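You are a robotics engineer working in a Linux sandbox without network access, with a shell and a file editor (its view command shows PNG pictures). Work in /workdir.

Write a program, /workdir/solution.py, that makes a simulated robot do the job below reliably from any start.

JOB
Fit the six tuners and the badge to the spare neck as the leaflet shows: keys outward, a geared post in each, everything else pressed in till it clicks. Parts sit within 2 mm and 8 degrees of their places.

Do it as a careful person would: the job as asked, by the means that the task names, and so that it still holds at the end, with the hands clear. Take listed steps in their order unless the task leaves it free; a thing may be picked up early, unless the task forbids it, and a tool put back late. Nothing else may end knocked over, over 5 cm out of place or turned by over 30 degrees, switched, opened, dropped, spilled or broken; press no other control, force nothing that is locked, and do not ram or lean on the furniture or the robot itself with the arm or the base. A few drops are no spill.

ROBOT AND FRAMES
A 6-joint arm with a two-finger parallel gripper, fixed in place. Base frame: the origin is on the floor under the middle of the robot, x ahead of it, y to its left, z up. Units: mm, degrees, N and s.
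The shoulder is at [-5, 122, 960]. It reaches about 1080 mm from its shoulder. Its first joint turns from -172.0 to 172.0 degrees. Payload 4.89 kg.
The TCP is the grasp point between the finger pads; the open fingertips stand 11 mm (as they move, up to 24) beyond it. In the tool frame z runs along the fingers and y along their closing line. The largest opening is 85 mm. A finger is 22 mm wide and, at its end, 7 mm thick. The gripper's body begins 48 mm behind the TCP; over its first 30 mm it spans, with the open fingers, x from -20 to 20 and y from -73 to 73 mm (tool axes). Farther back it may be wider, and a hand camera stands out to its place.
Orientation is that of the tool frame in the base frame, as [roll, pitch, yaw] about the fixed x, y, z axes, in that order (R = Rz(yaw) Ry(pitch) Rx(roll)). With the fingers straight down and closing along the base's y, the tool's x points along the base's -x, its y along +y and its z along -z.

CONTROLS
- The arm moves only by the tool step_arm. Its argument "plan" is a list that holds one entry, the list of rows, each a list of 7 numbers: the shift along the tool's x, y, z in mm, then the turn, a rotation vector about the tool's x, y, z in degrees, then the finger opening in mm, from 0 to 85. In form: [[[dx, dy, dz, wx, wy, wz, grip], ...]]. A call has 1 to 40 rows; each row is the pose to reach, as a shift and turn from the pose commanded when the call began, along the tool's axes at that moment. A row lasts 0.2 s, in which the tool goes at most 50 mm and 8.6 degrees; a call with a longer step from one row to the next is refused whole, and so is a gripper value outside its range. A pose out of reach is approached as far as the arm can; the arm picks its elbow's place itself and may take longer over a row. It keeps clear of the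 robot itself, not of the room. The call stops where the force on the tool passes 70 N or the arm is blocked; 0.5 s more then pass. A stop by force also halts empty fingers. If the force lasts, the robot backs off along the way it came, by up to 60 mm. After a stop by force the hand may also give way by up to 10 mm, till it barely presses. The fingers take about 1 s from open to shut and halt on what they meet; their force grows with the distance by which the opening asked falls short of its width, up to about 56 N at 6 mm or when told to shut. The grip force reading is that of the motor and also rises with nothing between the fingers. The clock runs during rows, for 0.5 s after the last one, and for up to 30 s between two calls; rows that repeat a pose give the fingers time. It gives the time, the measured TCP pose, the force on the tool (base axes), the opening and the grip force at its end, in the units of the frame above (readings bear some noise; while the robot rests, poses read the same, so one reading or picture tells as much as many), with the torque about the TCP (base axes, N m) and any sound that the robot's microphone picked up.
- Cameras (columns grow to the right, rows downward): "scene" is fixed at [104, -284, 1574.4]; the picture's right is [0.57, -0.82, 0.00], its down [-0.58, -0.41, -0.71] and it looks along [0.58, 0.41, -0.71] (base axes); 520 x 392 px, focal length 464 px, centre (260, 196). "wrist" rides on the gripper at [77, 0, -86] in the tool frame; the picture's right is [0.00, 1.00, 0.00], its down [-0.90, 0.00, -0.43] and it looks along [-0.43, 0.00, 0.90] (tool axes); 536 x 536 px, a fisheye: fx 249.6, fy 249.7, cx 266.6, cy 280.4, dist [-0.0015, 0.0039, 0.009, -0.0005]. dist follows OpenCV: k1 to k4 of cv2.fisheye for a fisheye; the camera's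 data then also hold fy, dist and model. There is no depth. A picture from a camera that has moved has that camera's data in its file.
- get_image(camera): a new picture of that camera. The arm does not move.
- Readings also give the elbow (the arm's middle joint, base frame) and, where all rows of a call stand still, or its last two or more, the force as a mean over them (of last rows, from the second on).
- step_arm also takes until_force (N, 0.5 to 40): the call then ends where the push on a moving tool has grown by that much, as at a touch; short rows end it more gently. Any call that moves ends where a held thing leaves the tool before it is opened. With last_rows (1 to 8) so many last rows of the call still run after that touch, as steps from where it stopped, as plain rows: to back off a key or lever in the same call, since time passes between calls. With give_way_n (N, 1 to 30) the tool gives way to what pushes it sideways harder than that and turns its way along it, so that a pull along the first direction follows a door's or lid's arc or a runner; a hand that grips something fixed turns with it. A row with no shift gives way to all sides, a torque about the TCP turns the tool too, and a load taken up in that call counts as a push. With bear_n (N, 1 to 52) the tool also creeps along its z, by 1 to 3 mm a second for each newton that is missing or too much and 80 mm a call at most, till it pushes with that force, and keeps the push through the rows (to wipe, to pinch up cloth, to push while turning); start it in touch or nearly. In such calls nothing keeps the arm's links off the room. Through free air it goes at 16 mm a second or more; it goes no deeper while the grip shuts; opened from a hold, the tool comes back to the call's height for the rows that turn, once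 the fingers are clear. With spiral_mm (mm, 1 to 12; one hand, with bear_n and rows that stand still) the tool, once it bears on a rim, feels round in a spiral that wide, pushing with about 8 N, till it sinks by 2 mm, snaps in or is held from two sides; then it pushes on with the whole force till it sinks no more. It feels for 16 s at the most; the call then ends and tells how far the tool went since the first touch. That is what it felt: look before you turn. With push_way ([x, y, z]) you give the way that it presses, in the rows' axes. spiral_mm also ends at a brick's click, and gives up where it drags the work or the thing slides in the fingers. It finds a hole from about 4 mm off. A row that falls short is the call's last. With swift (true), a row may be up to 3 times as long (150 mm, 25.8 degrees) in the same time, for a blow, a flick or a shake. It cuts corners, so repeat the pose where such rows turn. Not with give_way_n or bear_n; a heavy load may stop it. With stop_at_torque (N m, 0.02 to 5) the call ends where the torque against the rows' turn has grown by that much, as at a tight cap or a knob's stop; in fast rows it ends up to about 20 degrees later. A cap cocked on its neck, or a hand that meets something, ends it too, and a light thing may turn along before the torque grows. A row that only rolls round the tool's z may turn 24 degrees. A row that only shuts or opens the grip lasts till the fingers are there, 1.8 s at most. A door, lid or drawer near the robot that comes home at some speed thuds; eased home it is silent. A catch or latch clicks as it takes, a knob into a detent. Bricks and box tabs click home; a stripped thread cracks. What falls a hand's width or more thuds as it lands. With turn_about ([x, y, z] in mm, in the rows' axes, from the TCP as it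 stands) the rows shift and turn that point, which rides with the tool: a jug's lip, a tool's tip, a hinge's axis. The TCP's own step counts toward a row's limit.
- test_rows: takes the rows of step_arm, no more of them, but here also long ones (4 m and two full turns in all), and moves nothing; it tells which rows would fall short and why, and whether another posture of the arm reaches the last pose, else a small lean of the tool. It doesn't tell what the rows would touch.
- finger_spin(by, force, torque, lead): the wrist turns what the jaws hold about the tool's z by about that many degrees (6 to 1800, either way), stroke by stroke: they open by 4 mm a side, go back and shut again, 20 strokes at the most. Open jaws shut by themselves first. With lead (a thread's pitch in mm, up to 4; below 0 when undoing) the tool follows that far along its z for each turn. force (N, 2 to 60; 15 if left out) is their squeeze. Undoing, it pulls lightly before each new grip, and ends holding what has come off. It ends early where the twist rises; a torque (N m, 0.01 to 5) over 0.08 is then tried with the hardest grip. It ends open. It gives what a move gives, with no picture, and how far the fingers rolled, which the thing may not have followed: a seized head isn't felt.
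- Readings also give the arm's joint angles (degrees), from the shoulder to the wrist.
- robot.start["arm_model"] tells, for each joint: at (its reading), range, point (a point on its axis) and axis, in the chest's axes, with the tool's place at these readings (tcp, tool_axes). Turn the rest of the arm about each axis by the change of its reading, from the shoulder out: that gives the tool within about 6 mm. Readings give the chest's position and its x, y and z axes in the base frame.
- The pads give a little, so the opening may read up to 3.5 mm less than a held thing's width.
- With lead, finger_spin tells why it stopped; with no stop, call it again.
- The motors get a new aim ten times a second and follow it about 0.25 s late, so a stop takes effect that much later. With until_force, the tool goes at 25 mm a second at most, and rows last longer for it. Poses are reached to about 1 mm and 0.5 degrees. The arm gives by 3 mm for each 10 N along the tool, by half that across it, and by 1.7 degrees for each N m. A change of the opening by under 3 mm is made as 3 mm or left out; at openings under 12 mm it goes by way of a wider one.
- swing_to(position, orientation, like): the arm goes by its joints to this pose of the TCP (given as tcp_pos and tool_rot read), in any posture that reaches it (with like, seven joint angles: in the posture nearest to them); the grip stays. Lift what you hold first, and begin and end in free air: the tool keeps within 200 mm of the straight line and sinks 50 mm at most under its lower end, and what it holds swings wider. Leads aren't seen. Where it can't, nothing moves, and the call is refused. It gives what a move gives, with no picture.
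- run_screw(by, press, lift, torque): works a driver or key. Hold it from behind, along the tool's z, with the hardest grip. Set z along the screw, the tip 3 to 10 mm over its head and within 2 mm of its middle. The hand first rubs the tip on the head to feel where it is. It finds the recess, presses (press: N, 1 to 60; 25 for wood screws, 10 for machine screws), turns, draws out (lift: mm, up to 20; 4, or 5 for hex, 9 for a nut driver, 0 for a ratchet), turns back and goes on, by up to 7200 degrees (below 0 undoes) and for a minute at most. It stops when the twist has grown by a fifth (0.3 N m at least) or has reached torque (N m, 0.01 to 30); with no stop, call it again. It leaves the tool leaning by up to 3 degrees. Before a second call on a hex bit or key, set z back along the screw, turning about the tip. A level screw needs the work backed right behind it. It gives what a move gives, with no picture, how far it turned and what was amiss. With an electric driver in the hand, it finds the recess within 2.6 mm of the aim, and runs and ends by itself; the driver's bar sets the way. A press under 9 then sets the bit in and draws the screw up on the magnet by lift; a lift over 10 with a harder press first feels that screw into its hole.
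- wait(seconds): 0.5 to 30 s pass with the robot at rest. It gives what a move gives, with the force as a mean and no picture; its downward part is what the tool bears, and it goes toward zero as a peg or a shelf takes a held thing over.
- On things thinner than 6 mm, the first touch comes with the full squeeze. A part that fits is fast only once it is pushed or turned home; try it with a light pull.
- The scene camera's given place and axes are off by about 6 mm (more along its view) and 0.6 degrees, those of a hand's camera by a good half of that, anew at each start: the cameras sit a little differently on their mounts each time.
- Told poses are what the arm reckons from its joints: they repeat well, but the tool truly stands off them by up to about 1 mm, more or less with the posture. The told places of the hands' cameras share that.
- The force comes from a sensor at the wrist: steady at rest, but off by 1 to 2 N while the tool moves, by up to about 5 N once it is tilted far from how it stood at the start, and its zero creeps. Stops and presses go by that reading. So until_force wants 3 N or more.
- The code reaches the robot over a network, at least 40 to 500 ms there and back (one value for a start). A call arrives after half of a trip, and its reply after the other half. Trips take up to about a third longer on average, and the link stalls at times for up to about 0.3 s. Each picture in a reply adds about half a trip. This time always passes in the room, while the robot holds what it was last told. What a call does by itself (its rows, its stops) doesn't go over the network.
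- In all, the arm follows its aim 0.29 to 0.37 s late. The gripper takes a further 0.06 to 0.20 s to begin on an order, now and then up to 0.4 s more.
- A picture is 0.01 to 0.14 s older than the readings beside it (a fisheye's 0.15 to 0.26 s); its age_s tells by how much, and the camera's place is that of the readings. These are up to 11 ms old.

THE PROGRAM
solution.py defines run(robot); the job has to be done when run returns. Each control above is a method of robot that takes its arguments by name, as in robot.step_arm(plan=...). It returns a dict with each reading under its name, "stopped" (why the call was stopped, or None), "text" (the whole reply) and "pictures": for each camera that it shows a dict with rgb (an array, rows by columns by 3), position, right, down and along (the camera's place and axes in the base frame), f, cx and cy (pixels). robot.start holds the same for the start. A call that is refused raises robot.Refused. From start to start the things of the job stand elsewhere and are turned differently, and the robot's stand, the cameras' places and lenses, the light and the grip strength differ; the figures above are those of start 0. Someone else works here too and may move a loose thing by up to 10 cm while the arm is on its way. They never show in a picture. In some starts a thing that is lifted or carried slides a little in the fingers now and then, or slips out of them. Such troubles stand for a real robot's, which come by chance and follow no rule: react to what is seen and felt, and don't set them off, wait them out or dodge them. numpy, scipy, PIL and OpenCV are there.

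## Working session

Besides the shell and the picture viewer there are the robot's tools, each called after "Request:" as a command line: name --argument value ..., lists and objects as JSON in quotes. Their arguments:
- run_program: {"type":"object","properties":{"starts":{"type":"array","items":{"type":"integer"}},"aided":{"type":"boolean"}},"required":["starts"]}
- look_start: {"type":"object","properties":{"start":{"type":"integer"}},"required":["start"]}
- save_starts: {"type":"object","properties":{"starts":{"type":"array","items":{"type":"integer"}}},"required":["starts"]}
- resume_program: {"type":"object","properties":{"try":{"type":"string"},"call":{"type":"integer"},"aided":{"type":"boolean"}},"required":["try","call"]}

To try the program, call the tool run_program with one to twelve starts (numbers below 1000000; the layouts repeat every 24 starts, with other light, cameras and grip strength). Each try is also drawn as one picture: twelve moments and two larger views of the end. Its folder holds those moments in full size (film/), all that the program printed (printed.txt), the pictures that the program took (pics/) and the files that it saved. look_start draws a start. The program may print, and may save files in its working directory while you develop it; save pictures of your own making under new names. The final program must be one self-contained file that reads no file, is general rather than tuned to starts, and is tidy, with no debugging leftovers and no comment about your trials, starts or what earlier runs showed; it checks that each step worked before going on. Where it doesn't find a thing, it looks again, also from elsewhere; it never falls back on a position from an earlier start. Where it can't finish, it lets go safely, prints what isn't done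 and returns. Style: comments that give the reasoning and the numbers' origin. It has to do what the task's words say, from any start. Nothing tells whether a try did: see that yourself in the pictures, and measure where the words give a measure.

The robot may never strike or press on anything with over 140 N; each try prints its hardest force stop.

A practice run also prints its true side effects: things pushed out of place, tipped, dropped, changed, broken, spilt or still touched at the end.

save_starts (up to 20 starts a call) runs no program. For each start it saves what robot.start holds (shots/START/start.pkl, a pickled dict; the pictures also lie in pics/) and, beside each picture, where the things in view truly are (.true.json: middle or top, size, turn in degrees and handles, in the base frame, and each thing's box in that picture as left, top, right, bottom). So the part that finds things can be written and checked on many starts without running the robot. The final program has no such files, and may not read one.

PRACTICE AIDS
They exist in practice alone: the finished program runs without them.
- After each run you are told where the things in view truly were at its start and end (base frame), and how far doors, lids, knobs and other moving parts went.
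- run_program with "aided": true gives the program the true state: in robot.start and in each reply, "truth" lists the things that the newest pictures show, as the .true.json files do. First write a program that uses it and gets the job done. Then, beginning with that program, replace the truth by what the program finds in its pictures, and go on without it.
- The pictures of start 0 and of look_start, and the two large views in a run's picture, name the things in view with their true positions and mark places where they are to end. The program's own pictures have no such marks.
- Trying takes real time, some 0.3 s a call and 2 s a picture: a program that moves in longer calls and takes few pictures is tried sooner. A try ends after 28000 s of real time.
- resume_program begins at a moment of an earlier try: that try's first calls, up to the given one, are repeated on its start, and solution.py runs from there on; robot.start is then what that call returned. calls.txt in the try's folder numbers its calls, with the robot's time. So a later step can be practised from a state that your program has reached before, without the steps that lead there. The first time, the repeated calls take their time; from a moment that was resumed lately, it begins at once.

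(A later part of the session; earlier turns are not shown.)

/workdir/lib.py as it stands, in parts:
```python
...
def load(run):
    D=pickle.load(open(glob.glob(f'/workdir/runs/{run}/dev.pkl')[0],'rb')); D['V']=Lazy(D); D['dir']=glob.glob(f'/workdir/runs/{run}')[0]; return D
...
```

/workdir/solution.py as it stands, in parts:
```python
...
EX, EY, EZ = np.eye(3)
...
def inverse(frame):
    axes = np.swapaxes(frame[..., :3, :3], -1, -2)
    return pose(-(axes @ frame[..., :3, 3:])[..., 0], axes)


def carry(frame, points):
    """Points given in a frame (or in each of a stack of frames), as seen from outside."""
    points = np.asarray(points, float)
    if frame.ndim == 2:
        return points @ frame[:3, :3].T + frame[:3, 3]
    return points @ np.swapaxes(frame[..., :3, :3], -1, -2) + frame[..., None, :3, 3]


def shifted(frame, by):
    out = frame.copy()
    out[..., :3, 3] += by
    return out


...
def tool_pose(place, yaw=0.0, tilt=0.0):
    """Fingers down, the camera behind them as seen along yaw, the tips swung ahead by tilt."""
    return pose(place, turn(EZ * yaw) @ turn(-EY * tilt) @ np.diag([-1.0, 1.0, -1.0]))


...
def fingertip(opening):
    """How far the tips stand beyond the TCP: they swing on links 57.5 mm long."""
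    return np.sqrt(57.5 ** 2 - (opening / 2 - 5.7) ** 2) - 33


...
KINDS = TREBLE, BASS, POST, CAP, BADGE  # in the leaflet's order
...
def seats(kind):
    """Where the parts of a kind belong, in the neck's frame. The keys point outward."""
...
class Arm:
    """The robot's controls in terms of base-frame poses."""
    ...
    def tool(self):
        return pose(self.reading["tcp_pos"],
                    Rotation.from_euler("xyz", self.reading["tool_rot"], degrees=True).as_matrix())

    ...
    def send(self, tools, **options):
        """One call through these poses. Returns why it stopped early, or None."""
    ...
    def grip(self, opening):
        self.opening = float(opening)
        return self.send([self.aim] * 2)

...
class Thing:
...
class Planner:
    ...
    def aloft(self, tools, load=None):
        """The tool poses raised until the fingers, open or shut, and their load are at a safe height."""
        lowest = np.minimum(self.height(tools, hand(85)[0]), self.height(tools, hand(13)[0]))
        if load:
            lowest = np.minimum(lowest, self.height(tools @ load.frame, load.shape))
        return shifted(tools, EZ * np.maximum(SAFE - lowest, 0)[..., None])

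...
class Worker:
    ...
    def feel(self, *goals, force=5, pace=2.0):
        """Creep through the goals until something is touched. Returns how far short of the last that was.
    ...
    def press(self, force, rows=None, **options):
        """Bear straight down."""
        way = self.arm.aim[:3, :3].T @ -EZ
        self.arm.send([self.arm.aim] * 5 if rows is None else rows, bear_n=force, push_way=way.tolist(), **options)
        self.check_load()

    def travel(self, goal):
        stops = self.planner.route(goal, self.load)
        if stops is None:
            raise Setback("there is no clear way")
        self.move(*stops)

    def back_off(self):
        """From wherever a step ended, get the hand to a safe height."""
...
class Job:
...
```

```bash
cd /workdir && cat src/70_planning.py
```

```text
# ---------------------------------------------------------------- planning

class Cloud:
    """Surface points in small bundles, so that most of them need not be tested one by one."""

    def __init__(self, *groups):
        """Each group is (points, margin); the margin covers the gaps between the points."""
        bundles = [(bundle, margin) for points, margin in groups for bundle in self.split(points)]
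        self.points, self.margins = (np.array(column) for column in zip(*bundles))
        self.centres = (self.points.min(1) + self.points.max(1)) / 2
        self.radii = np.linalg.norm(self.points - self.centres[:, None], axis=2).max(1) + self.margins

    def split(self, points, size=40):
        if len(points) <= size:
            return [np.resize(points, (size, 3))]
        order = np.argsort(points[:, np.ptp(points, axis=0).argmax()])
        return [bundle for half in np.array_split(points[order], 2) for bundle in self.split(half)]

    def clearance(self, frames, solids, enough):
        """For each frame, the least distance to the solids, capped at enough."""
        if len(frames) > 400:
            return np.concatenate([self.clearance(block, solids, enough) for block in blocks(frames, 400)])
        least = np.full(len(frames), float(enough))
        centres = carry(frames, self.centres)
        reach = (np.linalg.norm(self.centres, axis=1) + self.radii).max() + enough
        for solid in solids:
            near = np.flatnonzero((least > 2 * GRAZE) & (solid.distance(frames[:, :3, 3]) < reach))
            if len(near):
                rows, bundles = np.nonzero(solid.distance(centres[near]) - self.radii < least[near, None])
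                gaps = solid.distance(carry(frames[near[rows]], self.points[bundles])).min(1) - self.margins[bundles]
                np.minimum.at(least, near[rows], gaps)
        return least


@functools.cache
def hand_cloud(opening, slim=0):
    return Cloud(*zip((shape.surface for shape in hand(opening)), (0, 2 - slim / 2, 5 - slim)))


def stances_of(tilts):
    """Ways to hold the hand: tilted ahead or back by these angles, and to either side."""
    stances = np.array([tool_pose((0, 0, 0), 0, tilt) @ pose(axes=turn(EX * aside))
                        for tilt, aside in lattice(tilts, [-42, -21, 0, 21, 42])])
    return stances[angle(stances[:, :3, 2], -EZ) < STEEPEST]


STEEPEST = 63  # tilted further, the gripper's body would come down on the bench
STANCES = stances_of(np.arange(-42, STEEPEST, 4))  # to let a part go in


@functools.cache
def lowest_of_hand(opening, slim):
    """How high the hand's lowest point is over the TCP in each of STANCES."""
    cloud = hand_cloud(opening, slim)
    return (cloud.points @ STANCES[:, 2, :3].T - cloud.margins[:, None, None]).min((0, 1))


@functools.cache
def part_cloud(kind):
    return Cloud((kind.surface, 0))


def crowding(clearance):
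    """The cost of a clearance. Under 1 mm, the arm's own error, the fingers may graze: a last resort."""
    return np.where(clearance < GRAZE, np.inf, 7 / np.maximum(clearance, 1) + 20 * np.maximum(1 - clearance, 0))


APPROACH = 30  # over this height, the way to and from a grip runs along the fingers
GRAZE = -1.5   # the arm gives this much under a push of 5 to 10 N
OPEN = 50      # with this much room round a part, any grip will do
SAFE = 78      # height over the bench for travel; the tallest thing, a fitted cap, stands 67 high


def drawn_back(tools, rise=APPROACH):
    """The tool poses drawn back along the fingers until they are so much higher."""
    return shifted(tools, rise * tools[..., :3, 2] / tools[..., 2:3, 2])


def gaping(width):
    """The opening with which to approach: 4.5 mm to spare on each side, three times the usual error."""
    return width + 9 if width else 0


def uprighting(rise):
    """The cost of a part whose axis rises by this sine. A grip rights it by 50 degrees; 90 more take another."""
    return np.maximum(np.degrees(np.arccos(np.clip(rise, -1, 1))) - 22, 0) / 3


@functools.cache
def fates(kind):
    """What it costs to let a part go on the bench with each of SIGHTS pointing up."""
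    # It rolls the way that lowers its centre of mass fastest; the mean of its surface is near that.
    levers, ups = kind.surface.mean(0) - kind.hull, SIGHTS
    for _ in range(600):
        heights = ups @ levers.T
        touching = np.exp((heights - heights.max(1, keepdims=True)) / 0.1)
        rolling = (ups @ kind.ups.T).max(1, keepdims=True) < np.cos(np.radians(7))
        ups = unit(ups - 0.002 * rolling * touching @ levers / touching.sum(1, keepdims=True))
    fall = (SIGHTS @ levers.T).max(1) - heights.max(1)
    # One that leans backward is so barely balanced that it counts as lying on its back.
    costs = uprighting(np.where(ups[:, 2] < -0.2, -1, ups[:, 2]))
    # The part may be 13 degrees off in the fingers.
    alike = SIGHTS @ SIGHTS.T > np.cos(np.radians(13))
    return alike @ costs / alike.sum(1) + fall / 2


def raised(frames, heights, grips):
    """For each grip, the tool poses that hold the part at these heights over the frames, and what the fall costs."""
    targets = np.concatenate([shifted(frames, height * EZ) for height in heights])
    costs = np.repeat(0.5 * (np.array(heights) - heights[0]), len(frames))
    return targets @ grips[:, None], np.tile(costs, (len(grips), 1))


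@dataclasses.dataclass
class Pinch:
    """Tool poses in a part's frame that grip it across one width, and what each costs in itself."""
    width: int
    tools: np.ndarray
    costs: np.ndarray
    on_wall: bool = False


def square_pinch(width, frames, low, high, others, skew=0):
    """The fingers close along the y of any of the frames, on a piece that spans from low to high in their z.

    They spare the other pieces, and may lean, so that a part that lies askew goes in upright.
    They meet the piece on two lines, skew mm to either side.
    """
    width = round(width)
    tip = fingertip(width)
    # Each end of the piece is approached from its own half of the directions.
    end, lean, aside, depth = lattice([0, 1], np.arange(-90, 91, 10), [-7.5, -4, 0, 4, 7.5], [1, 2.5, 4, 5.5, 7]).T
    anchors = EZ * np.where(end, high - 4, low + 4)[:, None]
    tools = pose(anchors, turn(EY * (180 * end + lean)[:, None])) @ pose(np.c_[-aside, 0 * aside, depth - tip])
    lines = carry(inverse(tools), lattice([-skew, skew], [0], np.arange(low + 0.125, high, 0.25)))
    padded = (abs(lines[..., 0]) < 10.5) & (lines[..., 2] < tip - 0.5)
    # The more of the lines the pads cover, the less the part can swivel.
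    length = np.minimum(0.25 * padded.reshape(len(tools), 2, -1).sum(2).min(1), 15)
    firm = length >= 4
    tools = (frames[:, None] @ tools[firm]).reshape(-1, 4, 4)
    costs = np.tile(22 / length[firm] + (aside[firm] / 8) ** 2, len(frames))
    room = np.minimum(*(hand_cloud(opening).clearance(tools, others, 4) for opening in (width, gaping(width))))
    return Pinch(width, tools[room > 1], (costs + 0.6 * (crowding(room) - crowding(4)))[room > 1])


@functools.cache
def round_pinch(kind, piece, spin):
    on_wall = piece is kind.wall
    others = kind.solids[2:] if on_wall else [solid for solid in kind.solids if solid is not piece]
    frames = flat_pose(0, 0, 0, spin) @ SPINS[:None if kind.keyed else 1]
    return dataclasses.replace(square_pinch(2 * piece.radius, frames, piece.low, piece.high, others), on_wall=on_wall)


def level_pinch(thing, piece):
    """A pinch on a round piece, with its steps round the part so placed that one has both fingertips equally low."""
    x, y, z = thing.frame[2, :3]
    return round_pinch(thing.shape, piece, 3 * round(np.degrees(np.arctan2(y, x)) / 3) % 15 if abs(z) < 0.99 else 0)


@functools.cache
def key_pinch(kind):
    """A pinch on the faces of a tuner's key. Its shank is thinner, and so not in the way."""
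    cup, spigot, barrel, _, key, *tab = kind.solids
    half, widest = KEY[1]
    faces = pose((key.corners[:, 0].mean(), widest, (key.low + key.high) / 2), np.array([EY, EZ, EX]).T)
    return square_pinch(key.high - key.low, faces @ SPINS[::12], 2 - half, half - 2, [cup, spigot, barrel, *tab], 3)


@functools.lru_cache(maxsize=4)
def rough_pinches(thing):
    """Pinches on whatever two spots of a part face each other as it lies, in steps of 4 mm in width."""
    kind, found = thing.shape, []
    stances = stances_of(np.arange(-36, 61, 12))
    frames = inverse(thing.frame) @ (pose(thing.middle) @ SPINS[:, None] @ stances).reshape(-1, 4, 4)
    points = carry(inverse(frames), kind.surface).astype(np.float32)
    x, y, z = np.moveaxis(points, 2, 0)
    for aside, depth in lattice(np.arange(-28, 29, 7), np.arange(-6, 15, 4)).tolist():
        # The same spots must be met first if the pads are 1.5 mm off.
        within = np.minimum(11 - abs(x - aside), depth - z)
        reach = np.where(within > -1.5, [y, -y], -np.inf)
        met = (reach > reach.max(2, keepdims=True) - 0.8) & (within > 1.5)
        good = met.any(2).all(0)
        one, other = (met[:, good, :, None] * points[good]).sum(2) / met[:, good].sum(2)[..., None]
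        width, slant = (one - other)[:, 1], angle(one - other, EY)
        places = np.c_[np.full(len(one), aside), (one + other)[:, 1] / 2, depth - fingertip(width)]
        # A part twists out of a shallow or slanting bite, and one held off its middle may swivel.
        bite = np.minimum((met * within).max(2).min(0)[good], 8)
        costs = 4 + 24 / bite + slant / 3 + np.linalg.norm(one + other, axis=1) / 12
        holds = (slant < 15) & (width > 8)
        found.append(((frames[good] @ pose(places))[holds], costs[holds], 4 * np.rint(width[holds] / 4)))
    tools, costs, widths = map(np.concatenate, zip(*found))
    return [Pinch(round(width), tools[widths == width], costs[widths == width]) for width in np.unique(widths)]


@dataclasses.dataclass
class Plan:
    cost: float = np.inf
    pick: np.ndarray = None    # the tool's pose as it grips
    target: np.ndarray = None  # the part's frame as it is let go
    width: int = 0             # between the pads; 0 if the shut fingers drag the part
    on_wall: bool = False      # whether they hold it by its round wall


class Planner:
    def __init__(self, arm, bench):
        self.arm, self.bench = arm, bench
        self.hub = bench.frame @ tool_pose((-130, 30, 220))  # well clear of everything
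        self.failed = []  # tool poses of grips that did not work
        self.slim = 0     # how much is taken off the generous outlines of the gripper's body and the arm

    def room(self, tools, opening, solids, enough):
        """The hand's and the arm's clearance at each pose; below 0 where it is out of reach."""
        _, fine, links = self.arm.linkage.solve(tools)
        least = np.full(len(tools), 2 * GRAZE)
        if fine.any():
            # The wrist's and the forearm's housings are under 55 mm in radius.
            arm = np.min([solid.distance(links[fine]).min(1) for solid in solids], 0) - 55 + self.slim
            cloud = hand_cloud(round(opening), self.slim)
            least[fine] = np.minimum(arm, cloud.clearance(tools[fine], solids, enough))
        return least

    def height(self, frames, shape):
        """How far the shape's lowest point is over the bench."""
        return (frames[..., 2, :3] @ shape.hull.T).min(-1) + frames[..., 2, 3] - self.bench.frame[2, 3]

    def aloft(self, tools, load=None):
        """The tool poses raised until the fingers, open or shut, and their load are at a safe height."""
        lowest = np.minimum(self.height(tools, hand(85)[0]), self.height(tools, hand(13)[0]))
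        if load:
            lowest = np.minimum(lowest, self.height(tools @ load.frame, load.shape))
        return shifted(tools, EZ * np.maximum(SAFE - lowest, 0)[..., None])

    def turning(self, tools):
        """How many degrees the last joint must turn to get there, and whether it is in reach."""
        joints, fine, _ = self.arm.linkage.solve(tools)
        return abs(joints[..., 5] - self.arm.linkage.solve(self.arm.tool)[0][5]), fine

    def effort(self, tools, width, easy_tilt):
        """What a pose costs before its neighbours are minded: its tilt, and the turn to get there."""
        tilts = angle(tools[..., :3, 2], -EZ)
        costs = np.full(tilts.shape, np.inf)
        live = tilts < STEEPEST
        live[live] = self.height(tools[live], hand(gaping(width))[0]) > 0.9
        turns, fine = self.turning(tools[live])
        fine &= self.turning(self.aloft(tools[live]))[1]
        costs[live] = np.where(fine, (tilts[live] / easy_tilt) ** 2 + turns / 150, np.inf)
        return costs

    def crowded(self, tools, costs, width, solids):
        """These costs, with that of the room round the fingers: open, shut, and on their ways in and out."""
        live = np.isfinite(costs)
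        tools, least = tools[live], np.full(live.sum(), 7.0)
        back = drawn_back(tools)
        over = self.aloft(back)
        stages = [(poses, gaping(width)) for poses in (tools, back, (back + over) / 2, over)]
        for poses, opening in stages + [(tools, width), (shifted(tools, 25 * EZ), width)] * bool(width):
            fits = least > GRAZE
            if fits.any():
                least[fits] = np.minimum(least[fits], self.room(poses[fits], opening, solids, 7))
        costs = costs.copy()
        costs[live] += crowding(least)
        return costs

    def setbacks(self, tools):
        """The cost of being within 15 mm and about 25 degrees of grips that did not work."""
        return sum(10 * (np.linalg.norm((tools - failed)[..., :3, :] / (0.4, 0.4, 0.4, 15), axis=-2).max(-1) < 1)
                   for failed in self.failed)

    def grasp(self, thing, pinch, placings, easy_tilt, best):
        """The best way to grip the thing and let it go again, if it beats the best so far.

        For each grip, placings gives the tool poses in which the part may be let go, and their costs.
        """
        solids, spins = self.bench.solids(but=[thing]), thing.shape.spins
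        picks = thing.frame @ spins @ pinch.tools[:, None]
        pick_costs = self.effort(picks, pinch.width, 35) + self.setbacks(picks) + pinch.costs[:, None]

        def placed(grips):
            places, costs = placings(pinch.tools[grips])
            return places, costs + self.effort(places, pinch.width, easy_tilt)

        # Clearances are slow to work out, so the grips are tried in order of their lower bounds.
        bounds = pick_costs.min(1) + 2 * crowding(7)
        for grips in blocks(np.flatnonzero(bounds < best.cost), 100):
            bounds[grips] += placed(grips)[1].min(1)
        for grips in blocks(np.argsort(bounds), 120 // len(spins)):
            if bounds[grips[0]] >= best.cost:
                break
            here = self.crowded(picks[grips], pick_costs[grips], pinch.width, solids)
            places, so_far = placed(grips)
            so_far += here.min(1)[:, None]
            worth = (so_far + crowding(7) < best.cost) & (so_far <= np.sort(so_far)[:, :32].max(1, keepdims=True))
            totals = self.crowded(places, np.where(worth, so_far, np.inf), pinch.width, solids)
            k, j = np.unravel_index(totals.argmin(), totals.shape)
            if totals[k, j] < best.cost:
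                pick = picks[grips[k], here[k].argmin()]
                best = Plan(totals[k, j], pick, places[k, j] @ inverse(pick) @ thing.frame, pinch.width, pinch.on_wall)
        return best

    def fitting(self, thing, seat):
        """The best way to take the thing straight to its seat."""
        kind = thing.shape
        # The fingers are wider than the cup, so they let a post go with its gear over the rim, more so if they lean.
        # The badge is thin; they may meet the head once its stem is well in.
        heights = {POST: (10.5, 17), BADGE: (2.5,)}.get(kind, (0,))
        placings = functools.partial(raised, seat @ kind.spins, heights)
        return self.grasp(thing, level_pinch(thing, kind.wall), placings, 15, Plan())

    def setting_aside(self, thing, limit=np.inf):
        """The best way to lay the thing in the open, more upright if it needs that, for under this cost."""
        bench, kind, best = self.bench, thing.shape, Plan(limit)
        holes = [hole for hole in bench.sockets(POST) if all(one.distance(hole + 4 * EZ) > 12 for one in bench.loose)]
        if kind is POST and holes:
            frames = (pose(np.array(holes))[:, None] @ SPINS[::2]).reshape(-1, 4, 4)
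            best = self.grasp(thing, level_pinch(thing, kind.wall), functools.partial(raised, frames, [6]), 35, best)
        # A part that has room already gains little from being moved, unless it ends more upright.
        roomy = self.openness(thing.middle[None], bench.solids(but=[thing]), OPEN)[0] >= OPEN
        outcomes = fates(kind) + 20 * (roomy & (fates(kind) > uprighting(thing.frame[2, 2]) - 3))
        spots = self.free_spots([thing])
        pinches = [level_pinch(thing, piece) for piece in kind.solids[:2]] + ([key_pinch(kind)] if kind.keyed else [])
        for pinch in pinches + rough_pinches(thing):
            placings = functools.partial(self.releases, kind, outcomes, spots, pinch.width)
            best = self.grasp(thing, pinch, placings, 35, best)
        return Plan() if best.pick is None else best

    def releases(self, kind, outcomes, spots, width, grips):
        """For each grip, the tool poses at these spots from which the part settles best, and their costs."""
        ups = np.einsum("gij,tj->gti", grips[:, :3, :3], STANCES[:, 2, :3])
        # The TCP's height as the part touches the bench, and as the hand comes within 2 mm of it.
        resting = (ups * grips[:, None, :3, 3]).sum(2) - (ups @ kind.hull.T).min(2)
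        heights = np.maximum(resting, 2 - lowest_of_hand(gaping(width), self.slim))
        costs = outcomes[nearest_sight(ups)] + (heights - resting) / 2 + abs(STANCES[:, 2, 1]) * 4
        chosen = np.argsort(costs + (angle(STANCES[:, :3, 2], -EZ) / 35) ** 2)[:, :6:5]
        heights, costs = (np.take_along_axis(values, chosen, 1) for values in (heights, costs))
        stands = (pose(spots[:, :3])[:, None] @ SPINS[::2]).reshape(-1, 4, 4)
        tools = stands @ shifted(STANCES[chosen], heights[..., None] * EZ)[:, :, None]
        # The next grip comes from the part's upper side; the hand has most room and reach if that faces the robot.
        tops = (tools @ inverse(grips)[:, None, None])[..., :3, :3] @ kind.ups[0]
        away = (tops * unit((stands[:, :3, 3] - self.arm.linkage.base) * (1, 1, 0))).sum(-1)
        # A part that is held by one end needs that much more room for itself.
        reach = np.linalg.norm(grips[:, None, :3, 3] - kind.hull, axis=2).max(1)[:, None, None]
        room, extra = np.repeat(spots[:, 3:], len(SPINS[::2]), 0).T
        costs = costs[..., None] + 6 * np.maximum(away + 0.7, 0) + extra + np.maximum(reach - room, 0)
        return tools.reshape(-1, 2 * len(stands), 4, 4), costs.reshape(-1, 2 * len(stands))

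    def laying_down(self, load, width):
        """The frame in which to let go of a part that is in the hand already."""
        kind, grips = load.shape, inverse(load.frame)[None]
        (tools,), (costs,) = self.releases(kind, fates(kind), self.free_spots([]), width, grips)
        costs += self.effort(tools, width, 35)
        return tools[np.lexsort([costs, self.crowded(tools, costs, width, self.bench.solids())])[0]] @ load.frame

    def dragging(self, thing):
        """Where the shut fingertips can bear on the thing, and where they then draw it to get it into the open."""
        solids = self.bench.solids(but=[thing])
        points = carry(thing.frame, thing.shape.surface)
        # Points that face up, off the edges; the highest in each square of 6 mm, or of 3 on a disc.
        tops = points[thing.distance(points - 2.5 * EZ) < -1.5]
        tops = tops[np.argsort(-tops[:, 2])]
        squares = np.rint(tops[:, :2] / (3 if thing.shape in DISCS else 6))
        tops = tops[np.unique(squares, axis=0, return_index=True)[1]]
        # A tilted fingertip bears with its rear edge. With the camera on top, it leans far enough to get under things.
        stances = np.array([tool_pose((0, 0, 0), yaw, tilt) @ pose((-11 * np.sign(tilt), 0, -fingertip(0)))
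                            for yaw, tilt in lattice(np.arange(0, 360, 15), np.arange(-60, 49, 12))])
        tools = np.concatenate([shifted(stances, top) for top in tops])
        costs = self.effort(tools, 0, 35) + self.setbacks(tools) + np.repeat(
            (points[:, 2].max() - tops[:, 2]) / 4 + np.linalg.norm(tops - thing.middle, axis=1) / 10, len(stances))
        costs = self.crowded(tools, costs, 0, solids)
        order = np.argsort(costs)[:min(np.isfinite(costs).sum(), 60)]
        tools, costs = tools[order], costs[order]
        shifts = np.concatenate([SPINS[:, :3, 0] * far for far in (20, 35, 55)])
        shifts = shifts[self.passable(thing, shifts + 2 * EZ, 2 * EZ, solids)]
        # It is the round wall that has to come into the open.
        gains = self.openness(thing.frame[:3, 3] + shifts, solids, OPEN) - np.linalg.norm(shifts, axis=1) / 6
        # Dragging is less sure than a grip, and it topples a post that stands on its gear.
        costs += 45 + uprighting(thing.frame[2, 2]) + 35 * (thing.shape is POST and abs(thing.frame[2, 2]) > 0.9)
        best = Plan()
        for k in np.argsort(-gains)[:12 * bool(len(tools))]:
            room = np.min([self.room(shifted(tools, share * shifts[k]), 0, solids, 7) for share in (0.3, 0.6, 1)], 0)
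            totals = costs + crowding(room) + (OPEN - gains[k]) / 4
            if totals.min() < best.cost:
                best = Plan(totals.min(), tools[totals.argmin()], shifted(thing.frame, shifts[k]))
        return best

    def tamping(self, point):
        """The best upright pose in which the shut fingertips touch this point, or None."""
        tools = tool_pose(point + EZ * fingertip(0)) @ SPINS
        above = shifted(tools, 4 * EZ)
        costs = self.crowded(above, self.effort(above, 0, 15), 0, self.bench.solids())
        return tools[costs.argmin()] if costs.min() < np.inf else None

    def passable(self, thing, ends, starts, solids):
        """Whether the thing can move straight between these offsets without getting tighter than it lies."""
        steps = starts + (ends - starts) * np.linspace(0, 1, 13)[:, None, None]
        frames = pose(thing.frame[:3, 3] + steps.reshape(-1, 3), thing.frame[:3, :3])
        room = part_cloud(thing.shape).clearance(frames, solids[1:], 1.5).reshape(steps.shape[:2])
        return room.min(0) > np.maximum(room[0], -2) - 0.5

    def way_out(self, thing, tool, width):
        """Two offsets to pass before the part is lifted: a little up, then sideways.

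        That frees it from under an overhang, and leaves the bench's edge, over which a part would be lost if it fell.
        """
        solids = self.bench.solids(but=[thing])
        shifts = np.vstack([np.zeros(3)] + [SPINS[::2, :3, 0] * far for far in (8, 16, 26, 40, 65, 100)])
        # Just off the ground, or over the tray or the rack; in any case out of its socket.
        rises = np.maximum([3, 25, 45], (thing.shape.lead + 5) * self.bench.in_socket(thing))
        rises = np.repeat(rises, len(shifts))[:, None] * EZ
        ends = rises + np.tile(shifts, (3, 1))
        stops = 0 * ends + 1.5 * EZ, rises, ends, ends * (1, 1, 0) + 70 * EZ
        blocked = sum(~self.passable(thing, end, start, solids) for start, end in zip(stops, stops[1:]))
        offsets = np.stack([(rises + ends) / 2, ends, ends + 15 * EZ, ends + 35 * EZ])
        room = self.room(pose(tool[:3, 3] + offsets.reshape(-1, 3), tool[:3, :3]), width, solids, 4)
        inland = self.bench.local(thing.middle + np.stack([rises, ends]))[..., 0] - EDGE
        peril = np.maximum(120 - inland, 0) / 15
        costs = (20 * blocked + np.minimum(crowding(room.reshape(4, -1).min(0)), 60) + peril[1]
                 + rises[:, 2] / SAFE * peril[0] + np.linalg.norm(ends, axis=1) / 40)
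        return rises[costs.argmin()], ends[costs.argmin()]

    def openness(self, points, solids, enough):
        """How much room there is over these places. The bench's edge counts at 0.7 of its distance."""
        points = points * (1, 1, 0) + (self.bench.frame[2, 3] + np.array([10, 35, 60]))[:, None, None] * EZ
        room = np.min([solid.distance(points).min(0) for solid in solids[1:]], 0)
        return np.minimum(np.minimum(room, enough), 0.7 * (self.bench.local(points[0])[:, 0] - EDGE))

    def free_spots(self, but):
        """Three open places to lay a part down, as rows of x, y, z, room and cost. A hand that leans wants 85 mm."""
        spots = carry(self.bench.frame, lattice(np.arange(-215, -70, 10), np.arange(-130, 520, 10), [0]))
        room = self.openness(spots, self.bench.solids(but), 85)
        costs, chosen = (np.maximum(np.linalg.norm(spots - self.arm.linkage.base, axis=1) - 850, 0) / 3 - room) / 6, []
        costs -= costs.min()
        for _ in range(3):
            chosen.append(np.c_[spots, room, costs][costs.argmin()])
            costs[np.linalg.norm(spots - chosen[-1][:3], axis=1) < 100] = np.inf
        return np.array(chosen)

    def route(self, goal, load=None):
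        """Waypoints to the goal that keep the arm, the hand and its load clear, or None."""
        start, opening = self.arm.aim, np.clip(self.arm.width, 0, 85)
        # A floor over the parts also clears those that have not been seen.
        solids = self.bench.solids() + [box((-300, 425), (-700, 690), (0, 52)).placed(self.bench.frame)]
        hub = self.hub[:3, 3]

        def room(tools):
            least = self.room(tools, opening, solids, 10)
            if load:
                least = np.minimum(least, part_cloud(load.shape).clearance(tools @ load.frame, solids, 10))
            return least

        def detours(tool):
            return [[]] + [[shifted(tool, share * (hub - tool[:3, 3]) + 20 * EZ)] for share in (0.12, 0.4, 1)]

        needed = max(room(np.array([start, goal])).min(), 0) - 1.5
        ways = sorted(itertools.product(enumerate(detours(start)), ([], [self.hub]), enumerate(detours(goal))),
                      key=lambda way: way[0][0] + way[2][0] + 5 * len(way[1]))
        for (_, first), middle, (_, last) in ways:
            stops = [start, *first, *middle, *last, goal]
            legs = [self.arm.linkage.path(a, b, 12) for a, b in zip(stops, stops[1:])]
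            least = room(np.concatenate([[start], *legs]))
            # A hand that turns out to be too near something may leave by any way that takes it no nearer.
            if (least > np.minimum(needed, np.maximum.accumulate(least) - 1.5)).all() and least[-1] > needed:
                return stops[1:]
        return None

    def outlook(self, point, distance, bearing, avoid):
        """A safe tool pose that shows the point clear of the fingers, or None.

        It is as nearly upright as may be, faces about this bearing, and keeps 55 mm from the eyes to avoid.
        """
        axes = np.array([tool_pose((0, 0, 0), yaw_of(self.bench.frame) + bearing + yaw, tilt)[:3, :3]
                         for yaw, tilt in lattice(np.arange(0, 360, 15), [0, -15, 12, 24, 36, 46])])
        offsets = lattice([5, 40], [0, 45, -45], [distance, distance + 35])
        tools = self.aloft(pose(point - np.einsum("aij,oj->aoi", axes, offsets), axes[:, None]).reshape(-1, 4, 4))
        costs = np.linalg.norm(turn_of(axes[0].T @ axes), axis=1)[:, None] + np.abs(offsets - offsets[0]).sum(1) / 3
        eyes = (tools @ self.arm.mount)[:, :3, 3]
        good = self.turning(tools)[1]
        for eye in avoid:
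            good &= np.linalg.norm(eyes - eye, axis=1) > 55
        order = np.argsort(np.where(good, costs.ravel(), np.inf))[:good.sum()]
        solids, hiders = self.bench.solids(), self.bench.hiders(point)
        for batch in blocks(order, 30):
            for k in batch[self.room(tools[batch], 85, solids, 12) > 10]:
                if not hidden(point, eyes[k], hiders):
                    return tools[k]
        return None
```

```bash
cd /workdir && export OMP_NUM_THREADS=1 OPENBLAS_NUM_THREADS=1 && cat > mkexp.py <<'E'
from lib import *
run,counts,body=sys.argv[1],eval(sys.argv[2]),open(sys.argv[3]).read()
D=load(run)
open('dev_res.py','w').write(f'''
def _setup(robot):
    arm=Arm(robot); arm.mount=np.array({D['mount'].tolist()}); F=np.array({D['neck'].tolist()})
    job=Job(arm,F); B=job.bench
    B.fixtures={{list(B.USUAL)[k]:Thing(list(B.USUAL)[k],np.array(f),0.6) for k,f in {[(k,f.tolist()) for k,f in D['fixtures']]}}}
    B.fitted=[Thing(k,F@s,.3) for k,n in zip(KINDS,{counts}) for s in seats(k)[:n]]
    return arm,job,B,F
'''+body)
E
cat > x1.py <<'E'
def _run(robot):
    arm,job,B,F=_setup(robot); W=job.worker
    def tr(n):
        r=robot.get_image(camera='wrist')
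        for t in r.get('truth') or []:
            c=carry(inverse(F),np.array(t['centre'],float))
            if np.hypot(c[0]-30,c[1]-44)<24 and c[2]>30 and 'neck' not in t['name']: print(n,t['name'],c,t['tilt'],t['foot_top_z'])
    def say(n): d=arm.reading; print(n,d['time_s'],carry(inverse(F),arm.tool[:3,3]),d['force'],d['moment'],d['stopped'],re.findall('heard: .*',d['text']))
    def up():
        W.back_off(); say('up'); 
    def down(p,yaw):
        touch=F@tool_pose(np.array(p)+EZ*fingertip(0),yaw)
        arm.grip(0); W.travel(job.planner.aloft(shifted(touch,10*EZ))); W.feel(touch); say('touch')
    W.back_off()
    # 1: long push, then harder
    down((22,44.1,66.9),0)
    W.press(52,[arm.aim]*25); say('long'); W.press(52,[arm.aim]*5); say('more')
    print(arm.reading['text'])
    up(); tr('A')
    down((22,44.1,66.9),0)
    arm.send([shifted(arm.aim,-EZ*z) for z in (3,6,9,12,14,16,17,18,19,20,20,20,20)]); say('rows')
    up(); tr('B')
    # 2: wiggle under the push
    down((22,44.1,66.9),0)
    W.press(52,[arm.aim]*8); say('pre')
    W.press(52,[shifted(arm.aim,2.0*np.array([np.cos(a),np.sin(a),0])) for a in np.arange(0,12.6,0.6)]); say('wiggle')
    up(); tr('C')
    # 3: off-centre pushes
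    for dx,dy in ((15,0),(-15,0),(0,13),(0,-13)):
        down((22+dx,44.1+dy,66.9),0)
        W.press(52,[arm.aim]*10); say(f'off {dx} {dy}'); up(); tr('D')
E
python mkexp.py 042_start283 "(3,3,6,3,0)" x1.py && cat src/*.py dev.py dev_res.py > solution.py
```

```text
(no output)
```

Request:
resume_program --try "042_start283" --call 445 --aided true

```text
start 283: the program ran to its end; ended at 1347 s after 50 calls; force stops 0; side effects: none; picture: runs/043_start283/film.png
truly, at the start (base frame, mm): geared post middle [651.0, 105.0, 762.0], turned 64.0 degrees; geared post middle [800.0, -92.0, 762.0], turned 96.0 degrees; geared post middle [762.0, 300.0, 762.0], turned -15.0 degrees; geared post middle [634.0, 319.0, 762.0], turned -164.0 degrees; geared post middle [813.0, 59.0, 762.0], turned 16.0 degrees; geared post middle [643.0, 141.0, 762.0], turned 139.0 degrees; treble tuner middle [657.0, 512.0, 752.0], turned -67.0 degrees; treble tuner middle [462.0, 455.0, 752.0], turned -154.0 degrees; treble tuner middle [478.0, 270.0, 750.0], turned 7.0 degrees; bass tuner middle [636.0, 441.0, 752.0], turned -179.0 degrees; bass tuner middle [543.0, 422.0, 762.0], turned -90.0 degrees; bass tuner middle [781.0, 243.0, 752.0], turned -168.0 degrees; tuner cap middle [553.0, -27.0, 763.0], turned -90.0 degrees; tuner cap middle [596.0, -27.0, 763.0], turned -90.0 degrees; tuner cap middle [639.0, -27.0, 763.0], turned -90.0 degrees; tuner cap middle [682.0, -27.0, 763.0], turned -90.0 degrees
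truly, at the end (base frame, mm): geared post middle [693.0, 244.0, 781.0], turned -149.0 degrees; geared post middle [693.0, 156.0, 781.0], turned -177.0 degrees; geared post middle [693.0, 200.0, 781.0], turned 66.0 degrees; treble tuner middle [754.0, 153.0, 792.0], turned -90.0 degrees; treble tuner middle [754.0, 241.0, 793.0], turned -87.0 degrees; treble tuner middle [754.0, 196.0, 792.0], turned -90.0 degrees; bass tuner middle [676.0, 196.0, 792.0], turned -89.0 degrees; bass tuner middle [676.0, 240.0, 792.0], turned -89.0 degrees; bass tuner middle [676.0, 153.0, 792.0], turned -90.0 degrees; tuner cap middle [552.0, -27.0, 763.0], turned -90.0 degrees; tuner cap middle [737.0, 200.0, 803.0], turned -106.0 degrees; tuner cap middle [638.0, -27.0, 763.0], turned -90.0 degrees; tuner cap middle [681.0, -27.0, 763.0], turned -90.0 degrees; tuner cap middle [737.0, 156.0, 803.0], turned -120.0 degrees; tuner cap middle [737.0, 244.0, 804.0], turned -84.0 degrees; pearl badge middle [584.0, 191.0, 747.0], turned 165.0 degrees
l's z of: [160.0, -180.0]
chest position: [-1.5, -0.5, 960.1]
chest axes: [[1.0, 0.0, 0.0016], [0.0, 1.0, 0.0005], [-0.0016, -0.0005, 1.0]]
up 1270.8 [ 21.6  44.1 126.4] [-0.4, -0.6, -0.2] [0.08, -0.05, -0.02] None []
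A geared post [22.  44.5 41.6] 0 [760.0, 805.0]
A treble tuner [39.  41.6 52.6] 0 [780.0, 805.0]
touch 1275.8 [21.9 44.1 92.2] [0.4, -1.0, 1.0] [0.14, 0.04, -0.02] stopped in row 7: the force on the tool changed by as much as was asked; the commanded pose now lies on the row's line, as far along as the tool got []
rows 1279.2 [21.7 44.1 91.5] [-10.0, -3.1, 39.4] [0.1, 0.3, -0.02] None []
up 1281.3 [ 21.7  44.  102.2] [0.2, -0.7, 0.0] [0.09, 0.05, -0.03] None []
B geared post [22.  44.5 41.6] 0 [760.0, 805.0]
B treble tuner [39.  41.6 52.6] 0 [780.0, 805.0]
touch 1286.4 [21.8 44.2 91.9] [-0.2, -0.5, 2.3] [0.08, 0.01, 0.0] None []
pre 1288.8 [21.6 44.2 91.5] [-15.1, -2.1, 52.7] [0.08, 0.52, -0.02] None []
wiggle 1293.9 [21.7 44.1 91.6] [-20.2, 0.2, 55.0] [0.11, 0.6, -0.01] None []
up 1298.0 [ 24.2  42.8 125.7] [-0.1, -0.5, -0.1] [0.07, -0.01, -0.03] None []
C geared post [22.  44.5 41.6] 0 [760.0, 805.0]
C treble tuner [39.  41.6 52.6] 0 [780.0, 805.0]
touch 1303.0 [36.5 44.5 92. ] [0.1, -0.5, 2.0] [0.08, 0.06, -0.02] None []
off 15 0 1305.9 [36.8 44.3 91.2] [-12.6, -3.0, 52.6] [0.04, 0.77, 0.0] None []
up 1310.0 [ 37.   44.1 125.7] [0.1, -0.5, 0.1] [0.06, 0.03, -0.03] None []
D geared post [22.  44.5 41.6] 0 [760.0, 805.0]
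D treble tuner [39.  41.6 52.6] 0 [780.0, 805.0]
touch 1315.1 [ 7.4 44.4 92.1] [-0.5, -1.1, 3.1] [0.08, -0.06, -0.02] None []
off -15 0 1317.9 [ 7.2 44.3 91. ] [-15.6, -4.1, 52.9] [0.05, -0.11, -0.06] None []
up 1322.1 [  7.   44.5 126.4] [-0.1, -0.6, 0.2] [0.08, 0.01, -0.03] None []
D geared post [22.  44.5 41.6] 0 [760.0, 805.0]
D treble tuner [39.  41.6 52.6] 0 [780.0, 805.0]
touch 1327.1 [22.2 57.5 91.9] [-1.2, -0.8, 2.0] [0.1, 0.0, -0.02] None []
off 0 13 1330.0 [22.7 58.7 87.5] [-11.6, 1.8, 52.6] [-0.15, 0.26, -0.18] None []
up 1334.1 [ 22.1  57.4 122. ] [0.0, -0.8, -0.4] [0.11, 0.02, -0.04] None []
D geared post [22.  44.5 41.6] 0 [760.0, 805.0]
D treble tuner [39.  40.6 52.6] 0 [780.0, 805.0]
touch 1339.2 [21.7 31.2 91.8] [-0.5, -0.3, 2.0] [0.1, 0.01, -0.03] None []
off 0 -13 1342.1 [23.3 30.6 89.7] [-11.6, -4.9, 50.8] [0.14, 0.26, 0.1] None []
up 1346.2 [ 22.8  30.6 124.6] [-0.5, -0.5, -0.1] [0.06, -0.05, -0.03] None []
D geared post [22.  44.5 41.6] 0 [760.0, 805.0]
D treble tuner [39.  41.6 52.6] 0 [780.0, 805.0]
```

```bash
cd /workdir && export OMP_NUM_THREADS=1 OPENBLAS_NUM_THREADS=1 && grep -n "def tool_pose" -A12 src/10_base.py; grep -n "def hand" -B12 -A25 src/*.py | cut -d- -f2- | head -70; cat > x0.py <<'E'
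def _run(robot):
    arm,job,B,F=_setup(robot); W=job.worker
    def tr(n):
        r=robot.get_image(camera='wrist')
        for t in r.get('truth') or []:
            c=carry(inverse(F),np.array(t['centre'],float))
            if np.hypot(c[0]-30,c[1]-44)<24 and c[2]>30 and 'neck' not in t['name']: print(n,t['name'],c,t['tilt'],t['yaw'],t['foot_top_z'])
    def say(n): d=arm.reading; print(n,carry(inverse(F),arm.tool[:3,3]),d['force'],d['moment'],d['grip_width'],(d['stopped'] or '')[:20],re.findall('heard: .*',d['text']))
    def up():
        W.back_off(); say('up'); 
    def down(p,yaw):
        touch=F@tool_pose(np.array(p)+EZ*fingertip(0),yaw)
        arm.grip(0); W.travel(job.planner.aloft(shifted(touch,10*EZ))); W.feel(touch); say('touch')
    W.back_off()
E
cat x0.py > x2.py; cat >> x2.py <<'E'
    for p,yaw in (((40,26,58),90),((22,24.5,58),0)):
        down(p,yaw)
        for f in (20,35,52): W.press(f,[arm.aim]*8); say(f'press {f}')
        up(); tr('A')
        if arm.clicks: break
    down((22,44.1,66),0); W.press(52,[arm.aim]*10); say('cap'); up(); tr('B')
E
python mkexp.py 042_start283 "(3,3,6,3,0)" x2.py && cat src/*.py dev.py dev_res.py > solution.py
```

```text
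86:def tool_pose(place, yaw=0.0, tilt=0.0):
87-    """Fingers down, the camera behind them as seen along yaw, the tips swung ahead by tilt."""
88-    return pose(place, turn(EZ * yaw) @ turn(-EY * tilt) @ np.diag([-1.0, 1.0, -1.0]))
89-
90-
91-SPINS = pose(axes=turn(EZ * np.arange(0, 360, 15)[:, None]))
92-
93-
94-def spread(count):
95-    """Evenly spread directions (a Fibonacci spiral on the sphere)."""
96-    z = 1 - (2 * np.arange(count) + 1) / count
97-    around = np.arange(count) * np.pi * (3 - 5 ** 0.5)
98-    return np.c_[np.sqrt(1 - z * z) * np.cos(around), np.sqrt(1 - z * z) * np.sin(around), z]
161-
162-    @property
163-    def middle(self):
164-        return self.bounds.mean(0)
165-
166-
167-def fingertip(opening):
168-    """How far the tips stand beyond the TCP: they swing on links 57.5 mm long."""
169-    return np.sqrt(57.5 ** 2 - (opening / 2 - 5.7) ** 2) - 33
170-
171-
172-@functools.cache
src/20_shapes.py:173:def hand(opening):
174-    """The gripper and camera in the tool frame: the given sizes, and outlines taken from pictures."""
175-    gap, tip = opening / 2, fingertip(opening)
176-    fingers, links = [], []
177-    for side in (1, -1):
178-        def profile(corners, half):
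179-            return side_profile([(side * y, z) for y, z in corners], -half, half)
180-
181-        fingers += [profile(lattice([gap, gap + 7], [tip - 38, tip]), 11),
182-                    profile([(gap + 7, tip - 3), (gap + 13, tip - 8), (gap + 15, tip - 38), (gap + 7, tip - 38)], 7.5)]
183-        links += [profile([(gap, tip - 38), (gap + 15, tip - 30), (gap + 32, tip - 45), (gap + 30, tip - 58),
184-                           (gap, tip - 50)], 14),
185-                  profile([(gap + 2, tip - 41), (gap + 16, tip - 44), (min(gap + 36, 73), tip - 58), (73, -66),
186-                           (70, -85), (4, -85), (4, -60)], 20)]
187-    body = [box((-20, 20), (-38, 38), (-80, -48)), rod(43, -200, -75), box((-56, -28), (-28, 28), (-150, -78)),
188-            box((30, 104), (-22, 22), (-135, -90)), box((62, 104), (-22, 22), (-90, -77))]
189-    return Shape(fingers, spacing=2.0), Shape(links, spacing=5.0), Shape(body, spacing=8.0)
-
26-        centres = carry(frames, self.centres)
27-        reach = (np.linalg.norm(self.centres, axis=1) + self.radii).max() + enough
28-        for solid in solids:
29-            near = np.flatnonzero((least > 2 * GRAZE) & (solid.distance(frames[:, :3, 3]) < reach))
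30-            if len(near):
31-                rows, bundles = np.nonzero(solid.distance(centres[near]) - self.radii < least[near, None])
32-                gaps = solid.distance(carry(frames[near[rows]], self.points[bundles])).min(1) - self.margins[bundles]
33-                np.minimum.at(least, near[rows], gaps)
34-        return least
35-
36-
37-@functools.cache
src/70_planning.py:38:def hand_cloud(opening, slim=0):
39-    return Cloud(*zip((shape.surface for shape in hand(opening)), (0, 2 - slim / 2, 5 - slim)))
40-
41-
42-def stances_of(tilts):
43-    """Ways to hold the hand: tilted ahead or back by these angles, and to either side."""
44-    stances = np.array([tool_pose((0, 0, 0), 0, tilt) @ pose(axes=turn(EX * aside))
45-                        for tilt, aside in lattice(tilts, [-42, -21, 0, 21, 42])])
46-    return stances[angle(stances[:, :3, 2], -EZ) < STEEPEST]
47-
48-
49-STEEPEST = 63  # tilted further, the gripper's body would come down on the bench
50-STANCES = stances_of(np.arange(-42, STEEPEST, 4))  # to let a part go in
51-
52-
53-@functools.cache
54-def lowest_of_hand(opening, slim):
55-    """How high the hand's lowest point is over the TCP in each of STANCES."""
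56-    cloud = hand_cloud(opening, slim)
57-    return (cloud.points @ STANCES[:, 2, :3].T - cloud.margins[:, None, None]).min((0, 1))
58-
59-
60-@functools.cache
61-def part_cloud(kind):
62-    return Cloud((kind.surface, 0))
63-
```

Request:
resume_program --try "042_start283" --call 445 --aided true

```text
start 283: the program ran to its end; ended at 1290 s after 17 calls; force stops 0; side effects: none; picture: runs/044_start283/film.png
truly, at the start (base frame, mm): geared post middle [651.0, 105.0, 762.0], turned 64.0 degrees; geared post middle [800.0, -92.0, 762.0], turned 96.0 degrees; geared post middle [762.0, 300.0, 762.0], turned -15.0 degrees; geared post middle [634.0, 319.0, 762.0], turned -164.0 degrees; geared post middle [813.0, 59.0, 762.0], turned 16.0 degrees; geared post middle [643.0, 141.0, 762.0], turned 139.0 degrees; treble tuner middle [657.0, 512.0, 752.0], turned -67.0 degrees; treble tuner middle [462.0, 455.0, 752.0], turned -154.0 degrees; treble tuner middle [478.0, 270.0, 750.0], turned 7.0 degrees; bass tuner middle [636.0, 441.0, 752.0], turned -179.0 degrees; bass tuner middle [543.0, 422.0, 762.0], turned -90.0 degrees; bass tuner middle [781.0, 243.0, 752.0], turned -168.0 degrees; tuner cap middle [553.0, -27.0, 763.0], turned -90.0 degrees; tuner cap middle [596.0, -27.0, 763.0], turned -90.0 degrees; tuner cap middle [639.0, -27.0, 763.0], turned -90.0 degrees; tuner cap middle [682.0, -27.0, 763.0], turned -90.0 degrees
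truly, at the end (base frame, mm): geared post middle [693.0, 244.0, 781.0], turned -149.0 degrees; geared post middle [693.0, 156.0, 781.0], turned -177.0 degrees; geared post middle [693.0, 200.0, 781.0], turned 66.0 degrees; treble tuner middle [754.0, 153.0, 792.0], turned -90.0 degrees; treble tuner middle [754.0, 241.0, 792.0], turned -90.0 degrees; treble tuner middle [754.0, 196.0, 792.0], turned -90.0 degrees; bass tuner middle [676.0, 196.0, 792.0], turned -89.0 degrees; bass tuner middle [676.0, 240.0, 792.0], turned -89.0 degrees; bass tuner middle [676.0, 153.0, 792.0], turned -90.0 degrees; tuner cap middle [552.0, -27.0, 763.0], turned -90.0 degrees; tuner cap middle [737.0, 200.0, 803.0], turned -106.0 degrees; tuner cap middle [638.0, -27.0, 763.0], turned -90.0 degrees; tuner cap middle [681.0, -27.0, 763.0], turned -90.0 degrees; tuner cap middle [737.0, 156.0, 803.0], turned -120.0 degrees; tuner cap middle [737.0, 244.0, 804.0], turned -90.0 degrees; pearl badge middle [584.0, 191.0, 747.0], turned 165.0 degrees
touch [40.  25.8 82.6] [0.3, -1.0, 2.3] [0.12, 0.03, -0.01] 0.0  []
press 20 [40.9 25.7 81.2] [-1.9, -3.0, 19.1] [0.17, 0.13, 0.05] 0.0  []
press 35 [40.8 25.7 80.1] [-6.1, -3.9, 34.0] [0.21, 0.34, 0.14] 0.0  ['heard: snap']
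press 52 [40.8 25.6 79.8] [-10.7, -4.9, 51.6] [0.32, 0.51, 0.11] 0.0  []
up [ 39.7  25.9 114.3] [0.3, -0.5, -0.2] [0.06, 0.04, -0.03] 0.0  []
A treble tuner [39.  41.6 51.6] 0 -90.0 [779.0, 804.0]
A tuner cap [22.  44.5 63.6] 0 -90.0 [800.0, 808.0]
touch [22.2 44.  92. ] [-0.5, -0.8, 4.1] [0.07, 0.02, -0.01] 0.0  []
cap [22.2 44.  91.4] [-13.4, -2.9, 51.6] [0.01, 0.42, -0.01] 0.0  []
up [ 22.2  44.2 125.9] [0.3, -0.8, 0.1] [0.11, 0.06, -0.03] 0.0  []
B treble tuner [39.  41.6 51.6] 0 -90.0 [779.0, 804.0]
B tuner cap [22.  44.5 63.6] 0 -90.0 [800.0, 808.0]
```

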